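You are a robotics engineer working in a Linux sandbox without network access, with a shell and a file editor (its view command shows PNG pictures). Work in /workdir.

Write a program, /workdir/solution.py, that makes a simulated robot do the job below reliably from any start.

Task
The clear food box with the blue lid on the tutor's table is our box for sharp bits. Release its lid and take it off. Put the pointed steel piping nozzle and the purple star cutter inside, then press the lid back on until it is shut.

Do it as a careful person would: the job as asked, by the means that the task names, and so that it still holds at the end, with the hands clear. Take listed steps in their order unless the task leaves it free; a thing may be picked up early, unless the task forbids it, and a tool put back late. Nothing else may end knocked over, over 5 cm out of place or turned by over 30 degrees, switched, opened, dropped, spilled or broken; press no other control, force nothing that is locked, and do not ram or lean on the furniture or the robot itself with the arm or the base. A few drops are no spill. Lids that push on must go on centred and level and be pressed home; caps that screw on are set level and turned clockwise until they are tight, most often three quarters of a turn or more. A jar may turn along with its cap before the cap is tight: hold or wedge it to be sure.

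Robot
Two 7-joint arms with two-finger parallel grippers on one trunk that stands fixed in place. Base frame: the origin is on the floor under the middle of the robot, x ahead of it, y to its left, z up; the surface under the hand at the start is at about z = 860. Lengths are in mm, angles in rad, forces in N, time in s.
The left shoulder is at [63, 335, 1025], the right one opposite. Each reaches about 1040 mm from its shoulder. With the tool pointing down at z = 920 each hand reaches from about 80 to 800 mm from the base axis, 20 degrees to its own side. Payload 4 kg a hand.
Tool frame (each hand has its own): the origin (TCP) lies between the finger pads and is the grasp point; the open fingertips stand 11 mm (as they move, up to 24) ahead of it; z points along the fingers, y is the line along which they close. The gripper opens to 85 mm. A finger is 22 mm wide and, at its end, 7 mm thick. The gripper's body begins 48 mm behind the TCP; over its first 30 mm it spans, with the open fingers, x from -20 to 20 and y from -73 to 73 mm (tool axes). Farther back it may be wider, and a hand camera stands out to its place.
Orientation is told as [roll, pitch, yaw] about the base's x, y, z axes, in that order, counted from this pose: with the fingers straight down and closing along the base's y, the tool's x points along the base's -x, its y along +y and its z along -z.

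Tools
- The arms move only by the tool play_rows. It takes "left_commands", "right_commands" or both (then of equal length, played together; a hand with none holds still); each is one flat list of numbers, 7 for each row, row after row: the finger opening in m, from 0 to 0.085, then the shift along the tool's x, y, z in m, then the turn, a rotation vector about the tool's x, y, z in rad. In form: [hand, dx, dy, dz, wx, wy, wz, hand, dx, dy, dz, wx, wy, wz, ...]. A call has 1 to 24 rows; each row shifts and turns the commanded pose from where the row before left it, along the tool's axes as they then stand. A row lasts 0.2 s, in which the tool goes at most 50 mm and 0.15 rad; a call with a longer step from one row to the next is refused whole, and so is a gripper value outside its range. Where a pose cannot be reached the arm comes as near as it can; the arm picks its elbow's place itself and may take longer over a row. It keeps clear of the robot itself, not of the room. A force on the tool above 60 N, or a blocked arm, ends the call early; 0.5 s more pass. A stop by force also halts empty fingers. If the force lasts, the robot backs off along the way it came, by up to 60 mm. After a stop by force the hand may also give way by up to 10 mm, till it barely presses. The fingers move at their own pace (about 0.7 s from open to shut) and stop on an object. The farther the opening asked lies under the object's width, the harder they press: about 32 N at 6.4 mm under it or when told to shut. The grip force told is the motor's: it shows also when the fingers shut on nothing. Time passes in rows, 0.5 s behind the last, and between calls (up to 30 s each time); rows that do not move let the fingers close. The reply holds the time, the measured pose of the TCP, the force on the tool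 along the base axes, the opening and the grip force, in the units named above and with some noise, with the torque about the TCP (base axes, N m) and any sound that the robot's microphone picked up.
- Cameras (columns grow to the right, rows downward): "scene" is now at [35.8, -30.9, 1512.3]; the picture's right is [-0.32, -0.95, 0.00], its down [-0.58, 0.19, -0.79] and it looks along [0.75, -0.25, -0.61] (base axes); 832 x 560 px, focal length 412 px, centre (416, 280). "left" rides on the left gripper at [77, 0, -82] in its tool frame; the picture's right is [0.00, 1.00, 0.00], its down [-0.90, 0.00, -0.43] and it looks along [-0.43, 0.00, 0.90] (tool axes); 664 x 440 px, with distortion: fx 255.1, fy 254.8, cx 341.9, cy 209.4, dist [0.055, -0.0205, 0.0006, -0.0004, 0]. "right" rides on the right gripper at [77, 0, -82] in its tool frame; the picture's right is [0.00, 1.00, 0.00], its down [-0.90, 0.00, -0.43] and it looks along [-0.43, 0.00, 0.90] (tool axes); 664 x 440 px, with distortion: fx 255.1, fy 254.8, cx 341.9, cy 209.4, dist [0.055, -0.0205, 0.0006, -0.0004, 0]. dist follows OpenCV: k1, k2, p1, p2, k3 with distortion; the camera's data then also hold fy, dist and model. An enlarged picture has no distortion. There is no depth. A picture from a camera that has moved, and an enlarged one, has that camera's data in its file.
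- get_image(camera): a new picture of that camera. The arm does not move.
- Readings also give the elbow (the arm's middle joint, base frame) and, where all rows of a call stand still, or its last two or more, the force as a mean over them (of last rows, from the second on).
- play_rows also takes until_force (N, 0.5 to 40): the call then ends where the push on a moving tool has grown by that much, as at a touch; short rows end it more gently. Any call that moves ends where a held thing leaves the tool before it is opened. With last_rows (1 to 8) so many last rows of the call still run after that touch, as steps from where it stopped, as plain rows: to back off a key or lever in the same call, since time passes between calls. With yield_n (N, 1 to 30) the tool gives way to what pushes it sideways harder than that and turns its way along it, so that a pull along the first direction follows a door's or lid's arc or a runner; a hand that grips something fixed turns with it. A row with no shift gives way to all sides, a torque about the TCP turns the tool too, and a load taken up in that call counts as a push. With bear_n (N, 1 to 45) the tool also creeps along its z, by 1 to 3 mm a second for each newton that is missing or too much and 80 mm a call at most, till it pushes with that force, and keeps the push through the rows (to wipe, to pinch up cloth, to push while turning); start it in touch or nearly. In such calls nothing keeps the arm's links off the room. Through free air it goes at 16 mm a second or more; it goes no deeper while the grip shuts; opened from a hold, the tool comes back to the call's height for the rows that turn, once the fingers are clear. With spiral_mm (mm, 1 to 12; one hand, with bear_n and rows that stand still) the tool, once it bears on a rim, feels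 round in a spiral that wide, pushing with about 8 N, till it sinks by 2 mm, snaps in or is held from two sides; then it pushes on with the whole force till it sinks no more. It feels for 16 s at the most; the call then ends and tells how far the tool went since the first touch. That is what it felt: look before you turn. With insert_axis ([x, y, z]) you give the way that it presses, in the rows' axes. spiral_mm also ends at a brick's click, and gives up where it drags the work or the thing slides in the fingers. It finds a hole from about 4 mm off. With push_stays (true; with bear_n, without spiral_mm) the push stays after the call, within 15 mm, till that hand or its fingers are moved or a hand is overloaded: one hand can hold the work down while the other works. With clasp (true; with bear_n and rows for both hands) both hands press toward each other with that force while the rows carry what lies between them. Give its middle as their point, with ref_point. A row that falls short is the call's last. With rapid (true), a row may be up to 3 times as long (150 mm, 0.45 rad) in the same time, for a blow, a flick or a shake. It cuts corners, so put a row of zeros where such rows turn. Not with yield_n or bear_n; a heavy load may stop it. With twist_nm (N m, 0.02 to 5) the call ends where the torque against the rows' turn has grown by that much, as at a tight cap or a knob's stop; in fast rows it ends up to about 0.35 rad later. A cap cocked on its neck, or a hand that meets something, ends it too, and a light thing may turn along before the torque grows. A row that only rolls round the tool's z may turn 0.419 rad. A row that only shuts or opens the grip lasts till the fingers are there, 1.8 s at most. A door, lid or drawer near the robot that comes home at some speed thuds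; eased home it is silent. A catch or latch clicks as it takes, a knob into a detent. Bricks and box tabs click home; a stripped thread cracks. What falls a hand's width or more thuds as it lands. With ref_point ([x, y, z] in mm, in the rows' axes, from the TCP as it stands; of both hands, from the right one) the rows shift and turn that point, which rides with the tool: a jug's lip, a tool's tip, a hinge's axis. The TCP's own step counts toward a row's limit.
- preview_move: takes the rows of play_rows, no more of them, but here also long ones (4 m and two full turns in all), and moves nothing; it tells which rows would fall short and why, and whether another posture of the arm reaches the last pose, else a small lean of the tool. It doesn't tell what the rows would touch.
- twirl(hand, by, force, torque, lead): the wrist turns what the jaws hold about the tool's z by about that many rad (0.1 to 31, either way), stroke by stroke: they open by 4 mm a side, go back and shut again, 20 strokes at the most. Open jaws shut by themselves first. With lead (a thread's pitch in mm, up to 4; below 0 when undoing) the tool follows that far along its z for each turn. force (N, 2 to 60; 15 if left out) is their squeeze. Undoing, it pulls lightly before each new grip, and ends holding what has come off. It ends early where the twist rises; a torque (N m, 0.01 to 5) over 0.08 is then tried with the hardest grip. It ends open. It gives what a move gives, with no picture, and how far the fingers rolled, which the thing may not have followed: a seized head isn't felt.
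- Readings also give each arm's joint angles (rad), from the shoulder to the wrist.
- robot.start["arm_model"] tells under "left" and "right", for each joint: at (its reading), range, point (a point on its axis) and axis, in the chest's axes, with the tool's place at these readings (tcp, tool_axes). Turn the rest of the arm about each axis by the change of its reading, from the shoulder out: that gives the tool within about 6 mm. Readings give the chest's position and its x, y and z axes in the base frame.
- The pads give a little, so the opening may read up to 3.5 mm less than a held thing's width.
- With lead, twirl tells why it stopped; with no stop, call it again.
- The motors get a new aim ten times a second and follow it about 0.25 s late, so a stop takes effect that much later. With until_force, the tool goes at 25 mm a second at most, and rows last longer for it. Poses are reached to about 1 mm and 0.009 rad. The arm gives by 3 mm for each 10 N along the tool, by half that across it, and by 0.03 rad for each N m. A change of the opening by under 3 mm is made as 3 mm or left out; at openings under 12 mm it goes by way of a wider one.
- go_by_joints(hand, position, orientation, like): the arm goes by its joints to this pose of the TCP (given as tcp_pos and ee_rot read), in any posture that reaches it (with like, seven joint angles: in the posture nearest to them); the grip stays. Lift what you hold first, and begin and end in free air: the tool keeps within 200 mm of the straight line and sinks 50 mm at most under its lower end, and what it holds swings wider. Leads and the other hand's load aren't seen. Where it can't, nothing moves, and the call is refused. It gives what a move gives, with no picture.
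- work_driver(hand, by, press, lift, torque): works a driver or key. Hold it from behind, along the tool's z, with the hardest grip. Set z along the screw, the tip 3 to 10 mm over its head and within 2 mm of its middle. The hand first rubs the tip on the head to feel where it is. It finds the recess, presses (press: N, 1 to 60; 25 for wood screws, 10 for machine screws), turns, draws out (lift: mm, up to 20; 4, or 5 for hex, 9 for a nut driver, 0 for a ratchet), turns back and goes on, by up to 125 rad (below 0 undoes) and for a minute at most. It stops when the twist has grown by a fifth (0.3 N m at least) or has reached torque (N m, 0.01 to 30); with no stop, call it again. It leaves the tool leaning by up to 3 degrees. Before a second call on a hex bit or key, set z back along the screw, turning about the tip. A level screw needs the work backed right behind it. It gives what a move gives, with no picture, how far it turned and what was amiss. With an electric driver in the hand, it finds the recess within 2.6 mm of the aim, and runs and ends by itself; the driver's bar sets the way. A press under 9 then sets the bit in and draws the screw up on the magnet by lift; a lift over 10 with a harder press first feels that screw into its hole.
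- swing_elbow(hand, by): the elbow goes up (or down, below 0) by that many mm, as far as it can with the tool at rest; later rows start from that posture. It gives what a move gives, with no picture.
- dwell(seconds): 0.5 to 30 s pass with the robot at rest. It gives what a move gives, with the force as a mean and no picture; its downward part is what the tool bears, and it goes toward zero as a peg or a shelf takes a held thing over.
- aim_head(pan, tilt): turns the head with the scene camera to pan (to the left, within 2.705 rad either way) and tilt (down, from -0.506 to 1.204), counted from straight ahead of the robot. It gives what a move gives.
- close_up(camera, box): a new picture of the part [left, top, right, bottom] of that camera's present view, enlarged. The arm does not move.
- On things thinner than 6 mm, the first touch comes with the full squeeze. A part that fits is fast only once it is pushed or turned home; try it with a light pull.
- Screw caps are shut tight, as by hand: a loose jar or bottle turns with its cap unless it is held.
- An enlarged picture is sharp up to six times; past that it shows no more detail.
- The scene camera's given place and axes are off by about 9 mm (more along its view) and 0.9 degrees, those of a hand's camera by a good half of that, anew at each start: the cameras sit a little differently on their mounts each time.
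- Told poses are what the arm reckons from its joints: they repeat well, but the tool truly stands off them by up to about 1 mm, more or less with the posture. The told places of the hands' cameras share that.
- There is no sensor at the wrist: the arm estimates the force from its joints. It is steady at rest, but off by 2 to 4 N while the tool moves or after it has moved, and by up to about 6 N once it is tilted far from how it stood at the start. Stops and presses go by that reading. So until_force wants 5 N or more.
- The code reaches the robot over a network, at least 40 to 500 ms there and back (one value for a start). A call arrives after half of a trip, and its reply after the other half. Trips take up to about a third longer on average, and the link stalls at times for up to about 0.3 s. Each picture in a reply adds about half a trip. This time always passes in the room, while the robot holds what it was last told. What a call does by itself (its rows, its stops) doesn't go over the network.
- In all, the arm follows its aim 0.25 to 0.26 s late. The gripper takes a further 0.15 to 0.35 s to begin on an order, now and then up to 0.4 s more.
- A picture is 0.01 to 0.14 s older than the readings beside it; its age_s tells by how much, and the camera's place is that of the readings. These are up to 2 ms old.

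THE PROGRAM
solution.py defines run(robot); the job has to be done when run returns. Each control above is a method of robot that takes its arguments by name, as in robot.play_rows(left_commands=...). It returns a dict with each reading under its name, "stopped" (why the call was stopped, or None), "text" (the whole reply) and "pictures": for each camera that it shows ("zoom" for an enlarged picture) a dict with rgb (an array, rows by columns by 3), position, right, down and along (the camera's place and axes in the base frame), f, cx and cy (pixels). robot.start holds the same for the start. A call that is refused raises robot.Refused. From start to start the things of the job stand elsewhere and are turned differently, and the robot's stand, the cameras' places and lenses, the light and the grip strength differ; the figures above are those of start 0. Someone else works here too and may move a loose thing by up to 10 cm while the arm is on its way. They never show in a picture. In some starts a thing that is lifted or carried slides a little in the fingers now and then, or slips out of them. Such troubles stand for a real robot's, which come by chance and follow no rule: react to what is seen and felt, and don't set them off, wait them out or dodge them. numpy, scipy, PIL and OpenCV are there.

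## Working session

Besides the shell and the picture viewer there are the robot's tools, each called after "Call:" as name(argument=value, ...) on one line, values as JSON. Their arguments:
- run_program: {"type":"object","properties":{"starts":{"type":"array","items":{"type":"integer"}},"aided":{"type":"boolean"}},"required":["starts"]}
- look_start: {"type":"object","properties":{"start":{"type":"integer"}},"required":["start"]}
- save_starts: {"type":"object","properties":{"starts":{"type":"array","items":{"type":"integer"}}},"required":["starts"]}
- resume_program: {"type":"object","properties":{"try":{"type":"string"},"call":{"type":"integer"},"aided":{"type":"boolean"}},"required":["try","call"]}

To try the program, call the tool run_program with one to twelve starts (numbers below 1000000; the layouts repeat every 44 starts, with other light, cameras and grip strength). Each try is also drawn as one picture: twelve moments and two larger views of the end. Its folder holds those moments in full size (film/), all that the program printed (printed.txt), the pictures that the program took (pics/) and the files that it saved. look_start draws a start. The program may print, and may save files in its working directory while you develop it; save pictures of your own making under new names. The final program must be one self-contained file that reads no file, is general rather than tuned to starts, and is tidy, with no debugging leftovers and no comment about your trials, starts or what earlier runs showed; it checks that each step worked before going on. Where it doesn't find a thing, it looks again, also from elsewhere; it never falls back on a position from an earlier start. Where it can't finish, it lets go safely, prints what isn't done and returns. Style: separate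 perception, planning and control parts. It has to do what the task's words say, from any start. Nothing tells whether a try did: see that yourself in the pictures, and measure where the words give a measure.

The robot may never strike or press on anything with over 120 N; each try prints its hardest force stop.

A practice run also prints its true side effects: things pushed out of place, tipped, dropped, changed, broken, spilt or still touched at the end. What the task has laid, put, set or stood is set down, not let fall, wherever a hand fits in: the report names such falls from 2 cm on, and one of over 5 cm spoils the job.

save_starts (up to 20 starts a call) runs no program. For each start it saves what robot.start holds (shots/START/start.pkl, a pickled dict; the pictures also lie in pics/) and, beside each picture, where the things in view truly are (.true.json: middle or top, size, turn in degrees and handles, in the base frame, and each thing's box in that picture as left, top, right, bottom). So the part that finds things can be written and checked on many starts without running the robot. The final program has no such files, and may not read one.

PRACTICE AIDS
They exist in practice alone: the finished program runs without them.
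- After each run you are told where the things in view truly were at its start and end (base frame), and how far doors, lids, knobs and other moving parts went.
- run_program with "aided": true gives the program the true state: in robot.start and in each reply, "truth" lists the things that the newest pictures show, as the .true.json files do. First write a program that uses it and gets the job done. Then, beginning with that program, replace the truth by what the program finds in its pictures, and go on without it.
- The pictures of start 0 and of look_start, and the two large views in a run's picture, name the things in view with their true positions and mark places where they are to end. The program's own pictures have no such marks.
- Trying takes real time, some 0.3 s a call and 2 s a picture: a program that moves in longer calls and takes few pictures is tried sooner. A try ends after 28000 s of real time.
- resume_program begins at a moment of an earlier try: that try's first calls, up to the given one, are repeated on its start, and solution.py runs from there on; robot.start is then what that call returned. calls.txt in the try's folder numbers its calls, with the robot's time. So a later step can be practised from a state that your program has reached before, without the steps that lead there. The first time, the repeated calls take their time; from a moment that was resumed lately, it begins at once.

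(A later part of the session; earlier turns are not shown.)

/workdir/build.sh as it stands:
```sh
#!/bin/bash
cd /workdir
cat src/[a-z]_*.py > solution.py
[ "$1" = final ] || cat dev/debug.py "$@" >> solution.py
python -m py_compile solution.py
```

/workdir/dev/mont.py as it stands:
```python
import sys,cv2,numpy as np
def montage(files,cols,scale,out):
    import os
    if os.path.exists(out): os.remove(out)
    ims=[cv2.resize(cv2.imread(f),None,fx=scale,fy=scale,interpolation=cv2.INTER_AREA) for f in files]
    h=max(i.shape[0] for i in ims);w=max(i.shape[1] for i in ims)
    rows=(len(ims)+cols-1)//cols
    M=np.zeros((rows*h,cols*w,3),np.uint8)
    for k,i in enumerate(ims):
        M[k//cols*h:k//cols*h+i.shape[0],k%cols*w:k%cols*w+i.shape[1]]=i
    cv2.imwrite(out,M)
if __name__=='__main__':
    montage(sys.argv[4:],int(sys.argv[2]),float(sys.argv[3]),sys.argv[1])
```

```bash
cd /workdir && sed -n 341,680p src/c_planning.py
```

```text
            around = [entry for name, entry in things.items() if name not in skipped]
            room = clearances(around, *swept(tools, hand_balls(leg.opening)))
            if leg.loaded:
                balls, in_tool = load
                beside = [entry for name, entry in things.items() if name not in (*skipped, 'table')]
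                room = np.vstack([room, clearances(beside, *swept(tools @ in_tool[open_, None], balls))])
            costs[open_] += np.where(room.min(0) < 0, np.inf, np.exp(-np.abs(room) / 5).sum(0))
        return costs

    def choose(self, hand, routes, costs, legs, things, load=None, from_here=False):
        """The best route that the arm can follow, or None. The cheap ones are tried first."""
        arm, now = self.arms[hand], self.posture_of(hand)
        order = np.argsort(costs)[:min(np.isfinite(costs).sum(), 600)]
        around = [things[name] for name in ('table', 'rail', 'trunk', 'cake', 'arm') if name in things]
        for batch in np.split(order, range(60, len(order), 60)):
            batch_load = load and (load[0], load[1][batch])
            totals = costs[batch] + self.crowding(hand, routes[batch], legs, things, batch_load)
            batch, totals = batch[np.isfinite(totals)], totals[np.isfinite(totals)]
            if not len(batch):
                continue
            postures = np.tile(now, (len(batch), 1, 1))
            if not from_here:
                postures = arm.postures_for(routes[batch, 0])
            batch, totals = (np.repeat(values, postures.shape[1]) for values in (batch, totals))
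            postures, reached = arm.track(postures.reshape(-1, 7), routes[batch, 0], 3)
            path, marks = [postures], [0]
            for k, leg in enumerate(legs):
                for goals in stations(routes[batch, k], routes[batch, k + 1], 2 * leg.steps).swapaxes(0, 1)[1:]:
                    postures, arrived = arm.track(postures, goals, 3)
                    reached &= arrived
                    path.append(postures)
                marks.append(len(path) - 1)
            path = np.stack(path, 1)
            room = clearances(around, arm.links(path[:, ::2]).reshape(len(path), -1, 3), 55).min(0)
            totals = totals + arm.strain(path) + np.exp(-np.abs(room) / 20)
            totals += 0.12 * np.abs(path[:, 0] - now).max(1)
            totals[~reached | (room < 0)] = np.inf
            best = totals.argmin()
            if np.isfinite(totals[best]):
                choice = batch[best]
                return Plan(hand, routes[choice], path[best, marks], totals[best], choice, legs[0].opening)
        return None

    def way(self, hand, goal, opening, scene, other_arm=None):
        """Postures through which the empty hand can go by its joints to a goal posture."""
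        arm, now = self.arms[hand], self.posture_of(hand)
        things = [entry for name, entry in obstacles(scene, other_arm).items() if name != 'walls']
        up = np.array([0, -1, 0, 0, 0, 0, 0])
        middle = (now + goal) / 2
        options = [[]] + [[middle + lift * up] for lift in (0.15, 0.3, 0.5)]
        options += [[now + lift * up, goal + lift * up] for lift in (0.2, 0.4, 0.6)] + [[STOWED]]
        rooms = []
        for option in options:
            stops = [now, *option, goal]
            path = np.vstack([np.linspace(a, b, 20) for a, b in zip(stops, stops[1:])])
            room = np.minimum(clearances(things, *swept(arm.forward(path)[0][:, None], hand_balls(opening))),
                              clearances(things, arm.links(path), 55)).min(0)
            if room.min() > min(30, 0.85 * room[0], 0.85 * room[-1], room[0] - 1, room[-1] - 1):
                return stops[1:]
            rooms.append((room.min(), stops[1:]))
        room, stops = max(rooms, key=lambda entry: entry[0])
        return stops if room > 5 else None

    def views(self, scene, target, stances, hands=HANDS, outlook=OUTLOOKS[0]):
        """Poses that point a hand at a target, one for each stance: a distance and a roll."""
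        wanted = aim(*outlook)[:3, 2]
        routes, costs = [], []
        for heading, dip in itertools.product(np.radians(np.arange(-180, 180, 15)), (0.6, 0.8, 1.0, 1.15, 1.3)):
            tool = shift(*target) @ aim(heading, dip)
            routes.append([tool @ shift(z=-distance) @ turn(z=roll) for distance, roll in stances])
            costs.append(3 * np.sum((tool[:3, 2] - wanted) ** 2))
        routes = np.array(routes)
        legs = [Leg(WIDE_OPEN, steps=4)] * len(stances)
        routes, things = np.concatenate([routes, routes[:, -1:]], 1), obstacles(scene)
        for name, (T, parts, berth) in things.items():
            things[name] = T, parts, berth + 20
        return best_of(self.choose(hand, routes, costs + self.crowding(hand, routes, legs, things), legs, things)
                       for hand in hands)

    def hold(self, scene, hand, way=np.zeros(3)):
        """The route on which a hand takes the box low down at one end and slides it a way.

        A grip that is far askew bears on the box's rounded corner; it will only do for sliding.
        """
        routes, costs, most = [], [], 4 if way.any() else 2
        for end, askew, dip in itertools.product((0, np.pi), np.arange(-most, most + 1) * 0.04, (0.45, 0.52)):
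            fingertips = scene.box @ turn(z=end) @ shift(x=-48, z=16)
            tool = fingertips @ aim(askew, dip) @ shift(z=-fingertip_ahead(77))
            onto = np.array([raised(tool @ shift(z=-85), 35), tool @ shift(z=-65), tool])
            routes.append([*onto, *(shift(*way) @ onto[::-1])])
            costs.append(15 * abs(askew) + 3 * (dip - 0.45))
        close = ('table', *moving_with(scene, 'box'))
        legs = [Leg(WIDE_OPEN)] + [Leg(WIDE_OPEN, close, 4)] * 4
        return self.choose(hand, np.array(routes), np.array(costs), legs, obstacles(scene))

    def pinch(self, scene, hand, other_arm):
        """The route on which a hand takes the shut lid by its edge and lifts it."""
        seats = scene.lid @ np.array([turn(), turn(), turn(z=np.pi), turn(z=np.pi)])
        grips = np.array([pinch_pose(roll) for roll in (-np.pi / 2, np.pi / 2)] * 2)
        tools = seats @ grips
        routes = np.array([[tool @ shift(z=-80), tool @ shift(z=-45), tool, *(unhooking(seat) @ grip)]
                           for tool, seat, grip in zip(tools, raised(seats, 2), grips)])
        legs = [Leg(60), Leg(40, ('box', 'lid'), 3)] + [Leg(21, ('box', 'lid'), 1)] * 3
        plan = self.choose(hand, routes, np.zeros(len(grips)), legs, obstacles(scene, other_arm))
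        return plan and replace(plan, opening=40, grip=grips[plan.choice])

    def arm_balls(self, hand, posture):
        """A coarse body of one arm, for the other one to keep clear of."""
        arm = self.arms[hand]
        tool = arm.forward(posture[None])[0][0]
        body = np.array([[0, y, z, 22] for y in (-52, 52) for z in (-5, -35, -65)]
                        + [[0, 0, -80, 42], [80, 0, -100, 28], [50, -25, -156, 35], [50, 25, -156, 35]]
                        + [[0, 0, -z, 48] for z in (130, 190, 250)], float)
        body[:, :3] = apply(tool, body[:, :3])
        return np.vstack([body, np.pad(arm.links(posture), ((0, 0), (0, 1)), constant_values=55)])

    def opening(self, scene):
        """The plans of the hand that holds the box and of the one that lifts the lid, or None."""
        pairs = []
        for holder, lifter in (HANDS, HANDS[::-1]):
            hold = self.hold(scene, holder)
            pinch = hold and self.pinch(scene, lifter, self.arm_balls(holder, hold.postures[2]))
            if pinch:
                pairs.append((hold, pinch))
        return min(pairs, key=lambda pair: pair[0].cost + pair[1].cost, default=None)

    def transfer(self, scene, name, spots, spot_costs, to_box=False, hands=HANDS, held=None, snug=False):
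        """The route that takes a thing and sets it on one of the spots.

        Its poses: look, close by, grip, lifted, over the spot, set down, drawn back. With held (the
        tool's pose in the thing's frame) the hand has the thing already and starts where it is.
        With snug the fingers open only just wide enough.
        """
        grips = grips_for(name, scene)
        if snug:
            grips = replace(grips, opening=(grips.opening + grips.width) / 2)
        things, legs = obstacles_for(scene, name), transfer_legs(scene, name, grips, to_box)
        if held is not None:
            grips = grips.as_held(held)
            legs[:3] = [Leg(grips.width, tuple(set(things) - {'trunk'}), 1)] * 3
        body, in_tool = body_balls(name, scene), np.linalg.inv(grips.ways[:, 2])
        picks = picking(getattr(scene, name), body, grips)
        places = placing(spots, grips, hooked=to_box and name == 'lid')
        turning = np.arccos(np.clip((getattr(scene, name) @ grips.turns)[:, :3, 0] @ spots[:, :3, 0].T, -1, 1))
        turning_costs = np.where(turning < 2.8, 0.2 * turning, np.inf)
        letting_go = replace(legs[4], steps=1, loaded=not legs[4].in_box)

        def part_costs(hand, parts, part_legs):
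            load = body, np.tile(in_tool, (len(parts), 1, 1))
            flat = parts.reshape(-1, *parts.shape[2:])
            return self.crowding(hand, flat, part_legs, things, load).reshape(parts.shape[:2])

        def route_of(hand):
            pick_costs = part_costs(hand, picks, legs[:3]) + grips.costs
            if not np.isfinite(pick_costs).any():
                return None
            place_costs = part_costs(hand, places[:, :, 1:], [letting_go]) + spot_costs[:, None]
            costs = pick_costs[:, None] + place_costs + turning_costs[..., None]
            side, spot, way = np.unravel_index(np.argsort(costs, axis=None)[:600], costs.shape)
            routes = np.concatenate([picks[side, way], places[spot, way]], 1)
            plan = self.choose(hand, routes, costs[side, spot, way], legs, things,
                               (body, in_tool[way]), held is not None)
            return plan and replace(plan, opening=LID_JAWS if name == 'lid' else grips.opening,
                                    grip=grips.ways[way[plan.choice], 2], spot=spots[spot[plan.choice]])

        return best_of(map(route_of, hands))

    def to_box(self, scene, name, hands=HANDS, held=None):
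        """The route into or onto the box; where the hand does not fit down to the floor, as deep as it does."""
        spots, costs = spots_in_box(scene, name)
        ways = [(0, False)] if name == 'lid' else itertools.product((0, 7, 14, 21, 28), (False, True))
        return first_of(self.transfer(scene, name, raised(spots, short), costs, True, hands, held, snug)
                        for short, snug in ways)

    def aside(self, scene, name, hands=HANDS, held=None, **wishes):
        """The route that takes a thing to a free place on the table."""
        spots, costs = spots_on_table(scene, name, **wishes)
        return first_of(self.transfer(scene, name, spots, costs, False, hands, held, snug)
                        for snug in (False, True))

    def halfway(self, scene, name):
        """The route to a place on the table from which a thing can be taken on to the box."""
        plan = self.aside(scene, name, near=scene.box)
        return plan and self.to_box(replace(scene, **{name: plan.spot}), name) and plan

    def press(self, scene, way=np.zeros(3)):
        """The route on which shut fingers come down on the lid's middle and slide it a way."""
        routes, costs = [], []
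        for heading, tilt in itertools.product(np.radians(range(-180, 180, 20)), np.arange(5) * 0.15):
            middle = shift(*apply(scene.lid, LID_DISH_Z * UP))
            tool = middle @ aim(heading, np.pi / 2 - tilt) @ shift(z=-fingertip_ahead(0))
            over = raised(tool @ shift(z=-40), 63)
            routes.append([over, raised(tool, 20), raised(tool, -3), shift(*way) @ tool, shift(*way) @ over])
            costs.append(4 * (tilt - 0.15) ** 2)
        legs = [Leg(0)] + [Leg(0, ('lid', 'box', 'table'), 3)] * 3
        plan = best_of(self.choose(hand, np.array(routes), np.array(costs), legs, obstacles(scene))
                       for hand in HANDS)
        return plan and replace(plan, opening=WIDE_OPEN)

    def slide(self, scene, name, route):
        """The route that slides the lid or the box to where a route that is wanted becomes possible."""
        for way in ways_to_slide(scene, name):
            after = replace(scene)
            after.slide(name, way)
            if name == 'lid':
                after.lid = levelled(after.lid, LID_PARKED_Z)
                plan = self.press(scene, way)
            else:
                plan = best_of(self.hold(scene, hand, way) for hand in HANDS)
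            if plan and route(after):
                return replace(plan, slide=way)
        return None


def best_of(plans):
    return min(filter(None, plans), key=lambda plan: plan.cost, default=None)


def first_of(plans):
    return next(filter(None, plans), None)


def roll_of(tool):
    """The quarter turn by which a hand is rolled whose fingers stand one above the other."""
    return -np.sign(tool[2, 1]) * np.pi / 2


def lid_jaws_shift(tool, opening):
    """The shift that keeps the lower finger in its place when the jaws open from the lid's edge."""
    return shift(y=np.sign(tool[2, 1]) * (opening - 21) / 2)


def shedding(tool):
    """The open jaws' way out from under a lid that hangs: down and back, so steep that it slides off."""
    fingertip = shift(y=-np.sign(tool[2, 1]) * (SHEDDING_JAWS / 2 + 7), z=fingertip_ahead(SHEDDING_JAWS))
    start = upright(*(tool @ fingertip)[:2, 3], TABLE_Z + 4, np.arctan2(tool[1, 2], tool[0, 2]))
    steep = aim(0, 1.05, roll_of(tool)) @ inverse(fingertip)
    return [start @ shift(x=-back) @ steep for back in (45, 80)]


def hinged(seat, stages):
    """Poses of the lid near a seat. Each stage: its gripped edge's x, y and z from there, and its turn."""
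    return np.array([seat @ shift(x, y - 46, z) @ turn(*angles) @ shift(y=46) for x, y, z, *angles in stages])


def unhooking(lid):
    """The lid's way off the box: far edge up, drawn back until the finger clears the rim, lifted."""
    seat = upright(*apply(lid, np.array([0, -46, 0])), yaw_of(lid)) @ shift(y=46)
    return hinged(seat, [(0, 1.5, 3, 0.27), (0, -12, 3, 0.27), (0, -12, 31, 0.27)])


def hooking(seat):
    """The lid's way to the box: over it, and with its near edge down in front of the rim."""
    return hinged(seat, [(0, -8, 31, 0.27), (0, -8, 0.3, 0.27)])


def lining_up(seat, side):
    """The lid's way down until one end flap has nudged the box into line, and the seat as it then stands.

    The flaps have too little play to come down past the rim together.
    """
    stages = [(side * x, -8, z, 0.27, side * 0.07) for x, z in [(5, 21), (5, 10), (-5, 10)]]
    return hinged(seat, stages), seat @ shift(x=-side * 4.1)


def seating(seat):
    """The hooked lid's way down: pushed snug, far edge half down, nearly level.

    The lid has next to no play. It keeps pushing the box a little, which centres the box under it.
    """
    return hinged(seat, [(0, -2, 0.3, 0.27), (0, 5, 0.3, 0.27), (0, 6.5, 0.3, 0.14), (0, 10, 0.5, 0.015)])


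def under_skirt(lid, tool):
    """The pose in which the open jaws' lower finger lies under the skirt, as low as a table lets it."""
    place = np.sign(apply(inverse(lid), tool[:3, 3])[1]) * (LID_HALF_WIDTH + 3.5)
    return pose(apply(lid, np.array([0, place, 20.5])), tool[:3, :3])


def spots_in_box(scene, name):
    """The nozzle goes to an end, which leaves the middle to the star and the wider grip on it."""
    if name == 'lid':
        rows = [(0, 0, LID_RESTING_Z, yaw, 0) for yaw in (0, np.pi)]
    elif name == 'star':
        rows = [(x, y, BOX_FLOOR_Z, side * np.pi / 2 + askew, 0) for x in (-24, -16, -12, -7, 0, 7, 12, 16, 24)
                for y in (-5, 0, 5) for side in (-1, 1) for askew in (-0.12, 0, 0.12)]
    else:
        rows = [(end * x, y, BOX_FLOOR_Z, quarter * np.pi / 2 + askew, abs(50 - x) / 8) for end in (-1, 1)
                for x in (30, 36, 41, 46, 50) for y in (-14, 0, 14) for quarter in range(4)
                for askew in (-0.35, 0, 0.35)]
    return np.array([scene.box @ upright(*row[:4]) for row in rows]), np.array([row[4] for row in rows], float)


def spots_on_table(scene, name, near=None, keep_free=None):
    """Free places for a thing; the nearer, and the more room they leave around others, the better."""
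    thing = getattr(scene, name)
    reach, z = (75, LID_PARKED_Z) if name == 'lid' else (28, 0.0)
    yaws = np.radians(range(-150, -29, 20) if name == 'lid' else range(0, 360, 45))
    places = apply(scene.table, plane_grid(TABLE_HALF - reach - 30, 35.0).reshape(-1, 3))
    others = obstacles(replace(scene, **{name: None}))
    rooms = {other: clearances([others[other]], places[:, None] + 10 * UP, reach)[0]
             for other in others if other not in ('table', 'walls')}
    costs = np.linalg.norm(places - (thing if near is None else near)[:3, 3], axis=1) / 200
    for other, room in rooms.items():
        wanted = {'star': 70, 'nozzle': 70, 'box': 45 if name == 'lid' else 80, 'cake': 60}.get(other, 15)
        costs += np.where(room < 5, np.inf, 4 * np.maximum(1 - room / wanted, 0))
    if keep_free is not None:
        low = keep_free[keep_free[:, 2] < TABLE_Z + 70, :2]
        costs[np.linalg.norm(places[:, None, :2] - low, axis=-1).min(1) < reach + 25] = np.inf
    best = np.argsort(costs)[:min(np.isfinite(costs).sum(), 400 // len(yaws))]
    spots = [upright(*place[:2], TABLE_Z + z, yaw) for place in places[best] for yaw in yaws]
    return np.array(spots), np.repeat(costs[best], len(yaws))


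def ways_to_slide(scene, name):
    """Short ways that the lid or the box can slide without meeting anything; the best ones first."""
    thing = getattr(scene, name)
    others = obstacles(replace(scene, **dict.fromkeys(moving_with(scene, name))))
    others = [entry for other, entry in others.items() if other not in ('table', 'walls')]
    ways = np.array([[length * np.cos(angle), length * np.sin(angle), 0]
                     for length in (45, 80, 120) for angle in np.radians(np.arange(0, 360, 22.5))])
    outline = np.vstack([along_polygon(rounded_outline(86, 49, 27, z), 10)[0] for z in (5, 30)])
    paths = apply(levelled(thing, 0), outline) + ways[:, None, None] * np.linspace(0, 1, 9)[:, None, None]
    rooms = clearances(others, paths.reshape(-1, len(outline), 3), 0).reshape(len(others), len(ways), -1)
    free = (rooms > np.minimum(rooms[..., :1], 4) - 1).all((0, 2)) & (rooms[..., -1] > 5).all(0)
    free &= (rounded_distance(apply(inverse(scene.table), paths[:, -1]), *TABLE_HALF, 0) < -5).all(1)
    if name == 'lid' and lid_leans(scene):
        free &= np.abs(ways @ thing[:3, 2]) < 0.25 * np.sin(tilt_of(thing)) * np.linalg.norm(ways, axis=1)
    out_of_easy_reach = np.linalg.norm(thing[:2, 3] + ways[:, :2] - [660, 0], axis=1)
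    costs = np.linalg.norm(ways, axis=1) / 100 + out_of_easy_reach / 100 + 3 * np.exp(-rooms[..., -1] / 30).sum(0)
    return ways[free][costs[free].argsort()]
```

```bash
cd /workdir && ./build.sh final && wc -l solution.py && python3 -m pyflakes solution.py 2>&1 | head; awk 'length>115' solution.py | wc -l; tail -8 solution.py; cp solution.py final_082.py
```

```text
2278 solution.py
python3.13: No module named pyflakes
0
        raise Trouble(f'the {name} does not go into the box')


def run(robot):
    job = Job(robot)
    job.work()
    undone = job.undone()
    print('Not done: ' + ', '.join(undone) + '.' if undone else 'Done: both sharp bits are in the shut box.')
```

Call:
run_program(starts=[5000,5001,5002,5003,5004,5005,5006,5007,5008,5009,5010,5011])

```text
start 5000: the program ran to its end; ended at 424 s after 219 calls; force stops 0; side effects: none; picture: runs/082_start5000/film.png
truly, at the start (base frame, mm): food box middle [630.0, -178.0, 890.0], turned 90.0 degrees; used piping nozzle middle [479.0, 168.0, 881.0], turned 133.0 degrees; star cookie cutter middle [736.0, -300.0, 870.0], turned -52.0 degrees; right tutor socket switch middle [272.0, 77.0, 931.0], turned to -7.0 degrees (shut -7.0, open 7.0); left tutor socket switch middle [272.0, 33.0, 931.0], turned to -7.0 degrees (shut -7.0, open 7.0); two-tier marbled cake middle [525.0, 435.0, 991.0], turned 90.0 degrees; plain cookie middle [410.0, -328.0, 864.0], turned 90.0 degrees; lid middle [630.0, -178.0, 919.0], turned 90.0 degrees
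truly, at the end (base frame, mm): food box middle [640.0, -171.0, 890.0], turned 88.0 degrees; used piping nozzle middle [640.0, -119.0, 885.0], turned 142.0 degrees; star cookie cutter middle [635.0, -181.0, 874.0], turned -65.0 degrees; two-tier marbled cake middle [525.0, 435.0, 991.0], turned 90.0 degrees; plain cookie middle [410.0, -328.0, 864.0], turned 90.0 degrees
truly, parts that move: right tutor socket switch turns from -7 (shut) to 7 (open) degrees: -7 at the start, -7 to -7 on the way, -7 at the end; left tutor socket switch turns from -7 (shut) to 7 (open) degrees: -7 at the start, -7 to -7 on the way, -7 at the end
Done: both sharp bits are in the shut box.

start 5001: the program ran to its end; ended at 390 s after 201 calls; force stops 0; side effects: none; picture: runs/082_start5001/film.png
truly, at the start (base frame, mm): food box middle [630.0, 21.0, 890.0], turned 90.0 degrees; used piping nozzle middle [786.0, 307.0, 881.0], turned -30.0 degrees; star cookie cutter middle [524.0, -251.0, 870.0], turned 48.0 degrees; right tutor socket switch middle [272.0, 177.0, 931.0], turned to -7.0 degrees (shut -7.0, open 7.0); left tutor socket switch middle [272.0, 133.0, 931.0], turned to -7.0 degrees (shut -7.0, open 7.0); plain cookie middle [410.0, -129.0, 864.0], turned 90.0 degrees; lid middle [630.0, 21.0, 919.0], turned 90.0 degrees
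truly, at the end (base frame, mm): food box middle [640.0, 28.0, 890.0], turned 88.0 degrees; used piping nozzle middle [636.0, -21.0, 885.0], turned -120.0 degrees; star cookie cutter middle [645.0, 42.0, 874.0], turned 76.0 degrees; two-tier marbled cake middle [525.0, 535.0, 991.0], turned 90.0 degrees
truly, parts that move: right tutor socket switch turns from -7 (shut) to 7 (open) degrees: -7 at the start, -7 to -7 on the way, -7 at the end; left tutor socket switch turns from -7 (shut) to 7 (open) degrees: -7 at the start, -7 to -7 on the way, -7 at the end
Done: both sharp bits are in the shut box.

start 5002: the program ran to its end; ended at 315 s after 193 calls; force stops 0; side effects: none; picture: runs/082_start5002/film.png
truly, at the start (base frame, mm): food box middle [596.0, -20.0, 890.0], turned 90.0 degrees; used piping nozzle middle [403.0, 251.0, 881.0], turned 33.0 degrees; star cookie cutter middle [531.0, -420.0, 870.0], turned 87.0 degrees; right tutor socket switch middle [272.0, 77.0, 931.0], turned to -7.0 degrees (shut -7.0, open 7.0); left tutor socket switch middle [272.0, 33.0, 931.0], turned to -7.0 degrees (shut -7.0, open 7.0); plain cookie middle [376.0, -170.0, 864.0], turned 90.0 degrees; two-tier marbled cake middle [525.0, 435.0, 991.0], turned 90.0 degrees; lid middle [596.0, -20.0, 919.0], turned 90.0 degrees
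truly, at the end (base frame, mm): food box middle [608.0, -15.0, 890.0], turned 90.0 degrees; used piping nozzle middle [607.0, 36.0, 885.0], turned 23.0 degrees; star cookie cutter middle [609.0, -27.0, 874.0], turned 108.0 degrees; two-tier marbled cake middle [525.0, 435.0, 991.0], turned 90.0 degrees
truly, parts that move: right tutor socket switch turns from -7 (shut) to 7 (open) degrees: -7 at the start, -7 to -7 on the way, -7 at the end; left tutor socket switch turns from -7 (shut) to 7 (open) degrees: -7 at the start, -7 to -7 on the way, -7 at the end
Done: both sharp bits are in the shut box.

start 5003: the program ran to its end; ended at 346 s after 198 calls; force stops 0; side effects: none; picture: runs/082_start5003/film.png
truly, at the start (base frame, mm): food box middle [630.0, -139.0, 890.0], turned 90.0 degrees; used piping nozzle middle [408.0, 162.0, 881.0], turned 145.0 degrees; star cookie cutter middle [438.0, -371.0, 870.0], turned -72.0 degrees; left tutor socket switch middle [272.0, 83.0, 931.0], turned to -7.0 degrees (shut -7.0, open 7.0); right tutor socket switch middle [272.0, 127.0, 931.0], turned to -7.0 degrees (shut -7.0, open 7.0); plain cookie middle [410.0, -289.0, 864.0], turned 90.0 degrees; lid middle [630.0, -139.0, 919.0], turned 90.0 degrees; two-tier marbled cake middle [525.0, 485.0, 991.0], turned 90.0 degrees
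truly, at the end (base frame, mm): food box middle [641.0, -136.0, 890.0], turned 89.0 degrees; used piping nozzle middle [644.0, -85.0, 885.0], turned 135.0 degrees; star cookie cutter middle [642.0, -153.0, 874.0], turned -44.0 degrees; two-tier marbled cake middle [525.0, 485.0, 991.0], turned 90.0 degrees
truly, parts that move: left tutor socket switch turns from -7 (shut) to 7 (open) degrees: -7 at the start, -7 to -7 on the way, -7 at the end; right tutor socket switch turns from -7 (shut) to 7 (open) degrees: -7 at the start, -7 to -7 on the way, -7 at the end
Done: both sharp bits are in the shut box.

start 5004: the program ran to its end; ended at 399 s after 218 calls; force stops 0; side effects: none; picture: runs/082_start5004/film.png
truly, at the start (base frame, mm): food box middle [680.0, 27.0, 890.0], turned 90.0 degrees; used piping nozzle middle [554.0, 6.0, 881.0], turned -135.0 degrees; star cookie cutter middle [658.0, -310.0, 870.0], turned -54.0 degrees; right tutor socket switch middle [322.0, 77.0, 931.0], turned to -7.0 degrees (shut -7.0, open 7.0); left tutor socket switch middle [322.0, 33.0, 931.0], turned to -7.0 degrees (shut -7.0, open 7.0); plain cookie middle [460.0, -123.0, 864.0], turned 90.0 degrees; lid middle [680.0, 27.0, 919.0], turned 90.0 degrees; two-tier marbled cake middle [575.0, 435.0, 991.0], turned 90.0 degrees
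truly, at the end (base frame, mm): food box middle [691.0, 31.0, 890.0], turned 89.0 degrees; used piping nozzle middle [692.0, -21.0, 885.0], turned -140.0 degrees; star cookie cutter middle [692.0, 37.0, 874.0], turned -72.0 degrees; two-tier marbled cake middle [575.0, 435.0, 991.0], turned 90.0 degrees
truly, parts that move: right tutor socket switch turns from -7 (shut) to 7 (open) degrees: -7 at the start, -7 to -7 on the way, -7 at the end; left tutor socket switch turns from -7 (shut) to 7 (open) degrees: -7 at the start, -7 to -7 on the way, -7 at the end
Done: both sharp bits are in the shut box.

start 5005: the program ran to its end; ended at 322 s after 198 calls; force stops 0; side effects: none; picture: runs/082_start5005/film.png
truly, at the start (base frame, mm): food box middle [630.0, -222.0, 890.0], turned 90.0 degrees; used piping nozzle middle [498.0, -17.0, 881.0], turned -6.0 degrees; star cookie cutter middle [733.0, -474.0, 870.0], turned -177.0 degrees; right tutor socket switch middle [272.0, 27.0, 931.0], turned to -7.0 degrees (shut -7.0, open 7.0); left tutor socket switch middle [272.0, -17.0, 931.0], turned to -7.0 degrees (shut -7.0, open 7.0); plain cookie middle [410.0, -372.0, 864.0], turned 90.0 degrees; lid middle [630.0, -222.0, 919.0], turned 90.0 degrees; two-tier marbled cake middle [525.0, 385.0, 991.0], turned 90.0 degrees
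truly, at the end (base frame, mm): food box middle [640.0, -217.0, 890.0], turned 89.0 degrees; used piping nozzle middle [639.0, -166.0, 885.0], turned -22.0 degrees; star cookie cutter middle [638.0, -224.0, 874.0], turned -145.0 degrees; two-tier marbled cake middle [525.0, 385.0, 991.0], turned 90.0 degrees; plain cookie middle [410.0, -372.0, 864.0], turned 90.0 degrees
truly, parts that move: right tutor socket switch turns from -7 (shut) to 7 (open) degrees: -7 at the start, -7 to -7 on the way, -7 at the end; left tutor socket switch turns from -7 (shut) to 7 (open) degrees: -7 at the start, -7 to -7 on the way, -7 at the end
Done: both sharp bits are in the shut box.

start 5006: the program ran to its end; ended at 330 s after 199 calls; force stops 0; side effects: none; picture: runs/082_start5006/film.png
truly, at the start (base frame, mm): food box middle [645.0, 30.0, 890.0], turned 90.0 degrees; used piping nozzle middle [446.0, 123.0, 881.0], turned 88.0 degrees; star cookie cutter middle [537.0, -280.0, 870.0], turned -45.0 degrees; right tutor socket switch middle [322.0, 127.0, 931.0], turned to -7.0 degrees (shut -7.0, open 7.0); left tutor socket switch middle [322.0, 83.0, 931.0], turned to -7.0 degrees (shut -7.0, open 7.0); plain cookie middle [425.0, -120.0, 864.0], turned 90.0 degrees; lid middle [645.0, 30.0, 919.0], turned 90.0 degrees
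truly, at the end (base frame, mm): food box middle [656.0, 31.0, 890.0], turned 91.0 degrees; used piping nozzle middle [654.0, 80.0, 885.0], turned 99.0 degrees; star cookie cutter middle [658.0, 17.0, 874.0], turned -29.0 degrees; two-tier marbled cake middle [575.0, 485.0, 991.0], turned 90.0 degrees
truly, parts that move: right tutor socket switch turns from -7 (shut) to 7 (open) degrees: -7 at the start, -7 to -7 on the way, -7 at the end; left tutor socket switch turns from -7 (shut) to 7 (open) degrees: -7 at the start, -7 to -7 on the way, -7 at the end
Done: both sharp bits are in the shut box.

start 5007: the program ran to its end; ended at 497 s after 251 calls; force stops 0; side effects: none; picture: runs/082_start5007/film.png
truly, at the start (base frame, mm): food box middle [630.0, -267.0, 890.0], turned 90.0 degrees; used piping nozzle middle [467.0, -25.0, 881.0], turned 169.0 degrees; star cookie cutter middle [668.0, -420.0, 870.0], turned -178.0 degrees; left tutor socket switch middle [272.0, -17.0, 931.0], turned to -7.0 degrees (shut -7.0, open 7.0); right tutor socket switch middle [272.0, 27.0, 931.0], turned to -7.0 degrees (shut -7.0, open 7.0); plain cookie middle [410.0, -417.0, 864.0], turned 90.0 degrees; lid middle [630.0, -267.0, 919.0], turned 90.0 degrees; two-tier marbled cake middle [525.0, 385.0, 991.0], turned 90.0 degrees
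truly, at the end (base frame, mm): food box middle [639.0, -268.0, 890.0], turned 90.0 degrees; used piping nozzle middle [641.0, -217.0, 885.0], turned 159.0 degrees; star cookie cutter middle [639.0, -284.0, 874.0], turned -150.0 degrees; two-tier marbled cake middle [525.0, 385.0, 991.0], turned 90.0 degrees; plain cookie middle [410.0, -417.0, 864.0], turned 90.0 degrees
truly, parts that move: left tutor socket switch turns from -7 (shut) to 7 (open) degrees: -7 at the start, -7 to -7 on the way, -7 at the end; right tutor socket switch turns from -7 (shut) to 7 (open) degrees: -7 at the start, -7 to -7 on the way, -7 at the end
Trouble: the left hand lost what it held.
Trouble: the left hand lost what it held.
Done: both sharp bits are in the shut box.

start 5008: the program ran to its end; ended at 522 s after 304 calls; force stops 0; side effects: none; picture: runs/082_start5008/film.png
truly, at the start (base frame, mm): food box middle [762.0, 30.0, 890.0], turned 90.0 degrees; used piping nozzle middle [493.0, 332.0, 881.0], turned -79.0 degrees; star cookie cutter middle [594.0, -349.0, 870.0], turned -73.0 degrees; right tutor socket switch middle [272.0, 127.0, 931.0], turned to -7.0 degrees (shut -7.0, open 7.0); left tutor socket switch middle [272.0, 83.0, 931.0], turned to -7.0 degrees (shut -7.0, open 7.0); plain cookie middle [542.0, -120.0, 864.0], turned 90.0 degrees; two-tier marbled cake middle [525.0, 485.0, 991.0], turned 90.0 degrees; lid middle [762.0, 30.0, 919.0], turned 90.0 degrees
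truly, at the end (base frame, mm): food box middle [776.0, 32.0, 890.0], turned 89.0 degrees; used piping nozzle middle [775.0, 78.0, 885.0], turned -160.0 degrees; star cookie cutter middle [778.0, 17.0, 874.0], turned -152.0 degrees; two-tier marbled cake middle [525.0, 485.0, 991.0], turned 90.0 degrees
truly, parts that move: right tutor socket switch turns from -7 (shut) to 7 (open) degrees: -7 at the start, -7 to -7 on the way, -7 at the end; left tutor socket switch turns from -7 (shut) to 7 (open) degrees: -7 at the start, -7 to -7 on the way, -7 at the end; tutor mixer head turns from 0 (shut) to 45 (open) degrees: -0 at the start, -0 to -0 on the way, -0 at the end
Trouble: the right hand lost what it held.
Trouble: the left fingers shut to 0 mm instead of 52.
Trouble: the left hand lost what it held.
Trouble: the lid has swung in the fingers.
Trouble while letting go: the right hand lost what it held.
Done: both sharp bits are in the shut box.

start 5009: the program ran to its end; ended at 374 s after 199 calls; force stops 0; side effects: none; picture: runs/082_start5009/film.png
truly, at the start (base frame, mm): food box middle [630.0, 26.0, 890.0], turned 90.0 degrees; used piping nozzle middle [778.0, 82.0, 881.0], turned -145.0 degrees; star cookie cutter middle [786.0, -131.0, 870.0], turned -47.0 degrees; plain cookie middle [410.0, -124.0, 864.0], turned 90.0 degrees; right tutor socket switch middle [272.0, 77.0, 931.0], turned to -7.0 degrees (shut -7.0, open 7.0); left tutor socket switch middle [272.0, 33.0, 931.0], turned to -7.0 degrees (shut -7.0, open 7.0); two-tier marbled cake middle [525.0, 435.0, 991.0], turned 90.0 degrees; lid middle [630.0, 26.0, 919.0], turned 90.0 degrees
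truly, at the end (base frame, mm): food box middle [642.0, 31.0, 890.0], turned 89.0 degrees; used piping nozzle middle [641.0, -19.0, 885.0], turned 144.0 degrees; star cookie cutter middle [643.0, 34.0, 874.0], turned -80.0 degrees; two-tier marbled cake middle [525.0, 435.0, 991.0], turned 90.0 degrees
truly, parts that move: right tutor socket switch turns from -7 (shut) to 7 (open) degrees: -7 at the start, -7 to -7 on the way, -7 at the end; left tutor socket switch turns from -7 (shut) to 7 (open) degrees: -7 at the start, -7 to -7 on the way, -7 at the end
Done: both sharp bits are in the shut box.

start 5010: the program ran to its end; ended at 438 s after 241 calls; force stops 0; side effects: none; picture: runs/082_start5010/film.png
truly, at the start (base frame, mm): food box middle [663.0, -20.0, 890.0], turned 90.0 degrees; used piping nozzle middle [469.0, 159.0, 881.0], turned 126.0 degrees; star cookie cutter middle [667.0, -347.0, 870.0], turned 68.0 degrees; right tutor socket switch middle [272.0, 77.0, 931.0], turned to -7.0 degrees (shut -7.0, open 7.0); left tutor socket switch middle [272.0, 33.0, 931.0], turned to -7.0 degrees (shut -7.0, open 7.0); plain cookie middle [443.0, -170.0, 864.0], turned 90.0 degrees; lid middle [663.0, -20.0, 919.0], turned 90.0 degrees; two-tier marbled cake middle [525.0, 435.0, 991.0], turned 90.0 degrees
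truly, at the end (base frame, mm): food box middle [676.0, -13.0, 890.0], turned 88.0 degrees; used piping nozzle middle [673.0, -60.0, 885.0], turned 113.0 degrees; star cookie cutter middle [683.0, 1.0, 874.0], turned 77.0 degrees; two-tier marbled cake middle [525.0, 435.0, 991.0], turned 90.0 degrees
truly, parts that move: right tutor socket switch turns from -7 (shut) to 7 (open) degrees: -7 at the start, -7 to -7 on the way, -7 at the end; left tutor socket switch turns from -7 (shut) to 7 (open) degrees: -7 at the start, -7 to -7 on the way, -7 at the end
Trouble: the right fingers shut to 0 mm instead of 21.
Done: both sharp bits are in the shut box.

start 5011: the program ran to its end; ended at 422 s after 222 calls; force stops 0; side effects: none; picture: runs/082_start5011/film.png
truly, at the start (base frame, mm): food box middle [630.0, -165.0, 890.0], turned 90.0 degrees; used piping nozzle middle [689.0, -51.0, 881.0], turned -5.0 degrees; star cookie cutter middle [464.0, -431.0, 870.0], turned -97.0 degrees; right tutor socket switch middle [272.0, 27.0, 931.0], turned to -7.0 degrees (shut -7.0, open 7.0); plain cookie middle [410.0, -315.0, 864.0], turned 90.0 degrees; left tutor socket switch middle [272.0, -17.0, 931.0], turned to -7.0 degrees (shut -7.0, open 7.0); lid middle [630.0, -165.0, 919.0], turned 90.0 degrees; two-tier marbled cake middle [525.0, 385.0, 991.0], turned 90.0 degrees
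truly, at the end (base frame, mm): food box middle [641.0, -159.0, 890.0], turned 90.0 degrees; used piping nozzle middle [644.0, -209.0, 885.0], turned -97.0 degrees; star cookie cutter middle [642.0, -147.0, 874.0], turned -101.0 degrees; two-tier marbled cake middle [525.0, 385.0, 991.0], turned 90.0 degrees; plain cookie middle [410.0, -315.0, 864.0], turned 90.0 degrees
truly, parts that move: right tutor socket switch turns from -7 (shut) to 7 (open) degrees: -7 at the start, -7 to -7 on the way, -7 at the end; left tutor socket switch turns from -7 (shut) to 7 (open) degrees: -7 at the start, -7 to -7 on the way, -7 at the end
Trouble: the right hand lost what it held.
Done: both sharp bits are in the shut box.
```

```bash
cd /workdir && F=""; for s in $(seq 5000 5011); do F="$F $(ls runs/082_start$s/pics/*zoom.png | sort -t/ -k4 -n | tail -1)"; done; echo $F; ./py dev/mont.py /tmp/m.png 4 0.55 $F; for s in $(seq 5000 5011); do echo -n "$s: "; grep -o "heard: [a-z]*" runs/082_start$s/calls.txt | tr '\n' ' '; echo; done; head -5 runs/082_start5008/calls.txt | cut -c1-200
```

```text
runs/082_start5000/pics/253_zoom.png runs/082_start5001/pics/232_zoom.png runs/082_start5002/pics/223_zoom.png runs/082_start5003/pics/229_zoom.png runs/082_start5004/pics/251_zoom.png runs/082_start5005/pics/228_zoom.png runs/082_start5006/pics/230_zoom.png runs/082_start5007/pics/287_zoom.png runs/082_start5008/pics/343_zoom.png runs/082_start5009/pics/231_zoom.png runs/082_start5010/pics/278_zoom.png runs/082_start5011/pics/256_zoom.png
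5000: 
5001: 
5002: 
5003: 
5004: 
5005: 
5006: 
5007: 
5008: 
5009: 
5010: 
5011: 
1 8.4 s go_by_joints
2 12.9 s go_by_joints
3 17.4 s go_by_joints
4 18.7 s aim_head
5 18.9 s get_image
```

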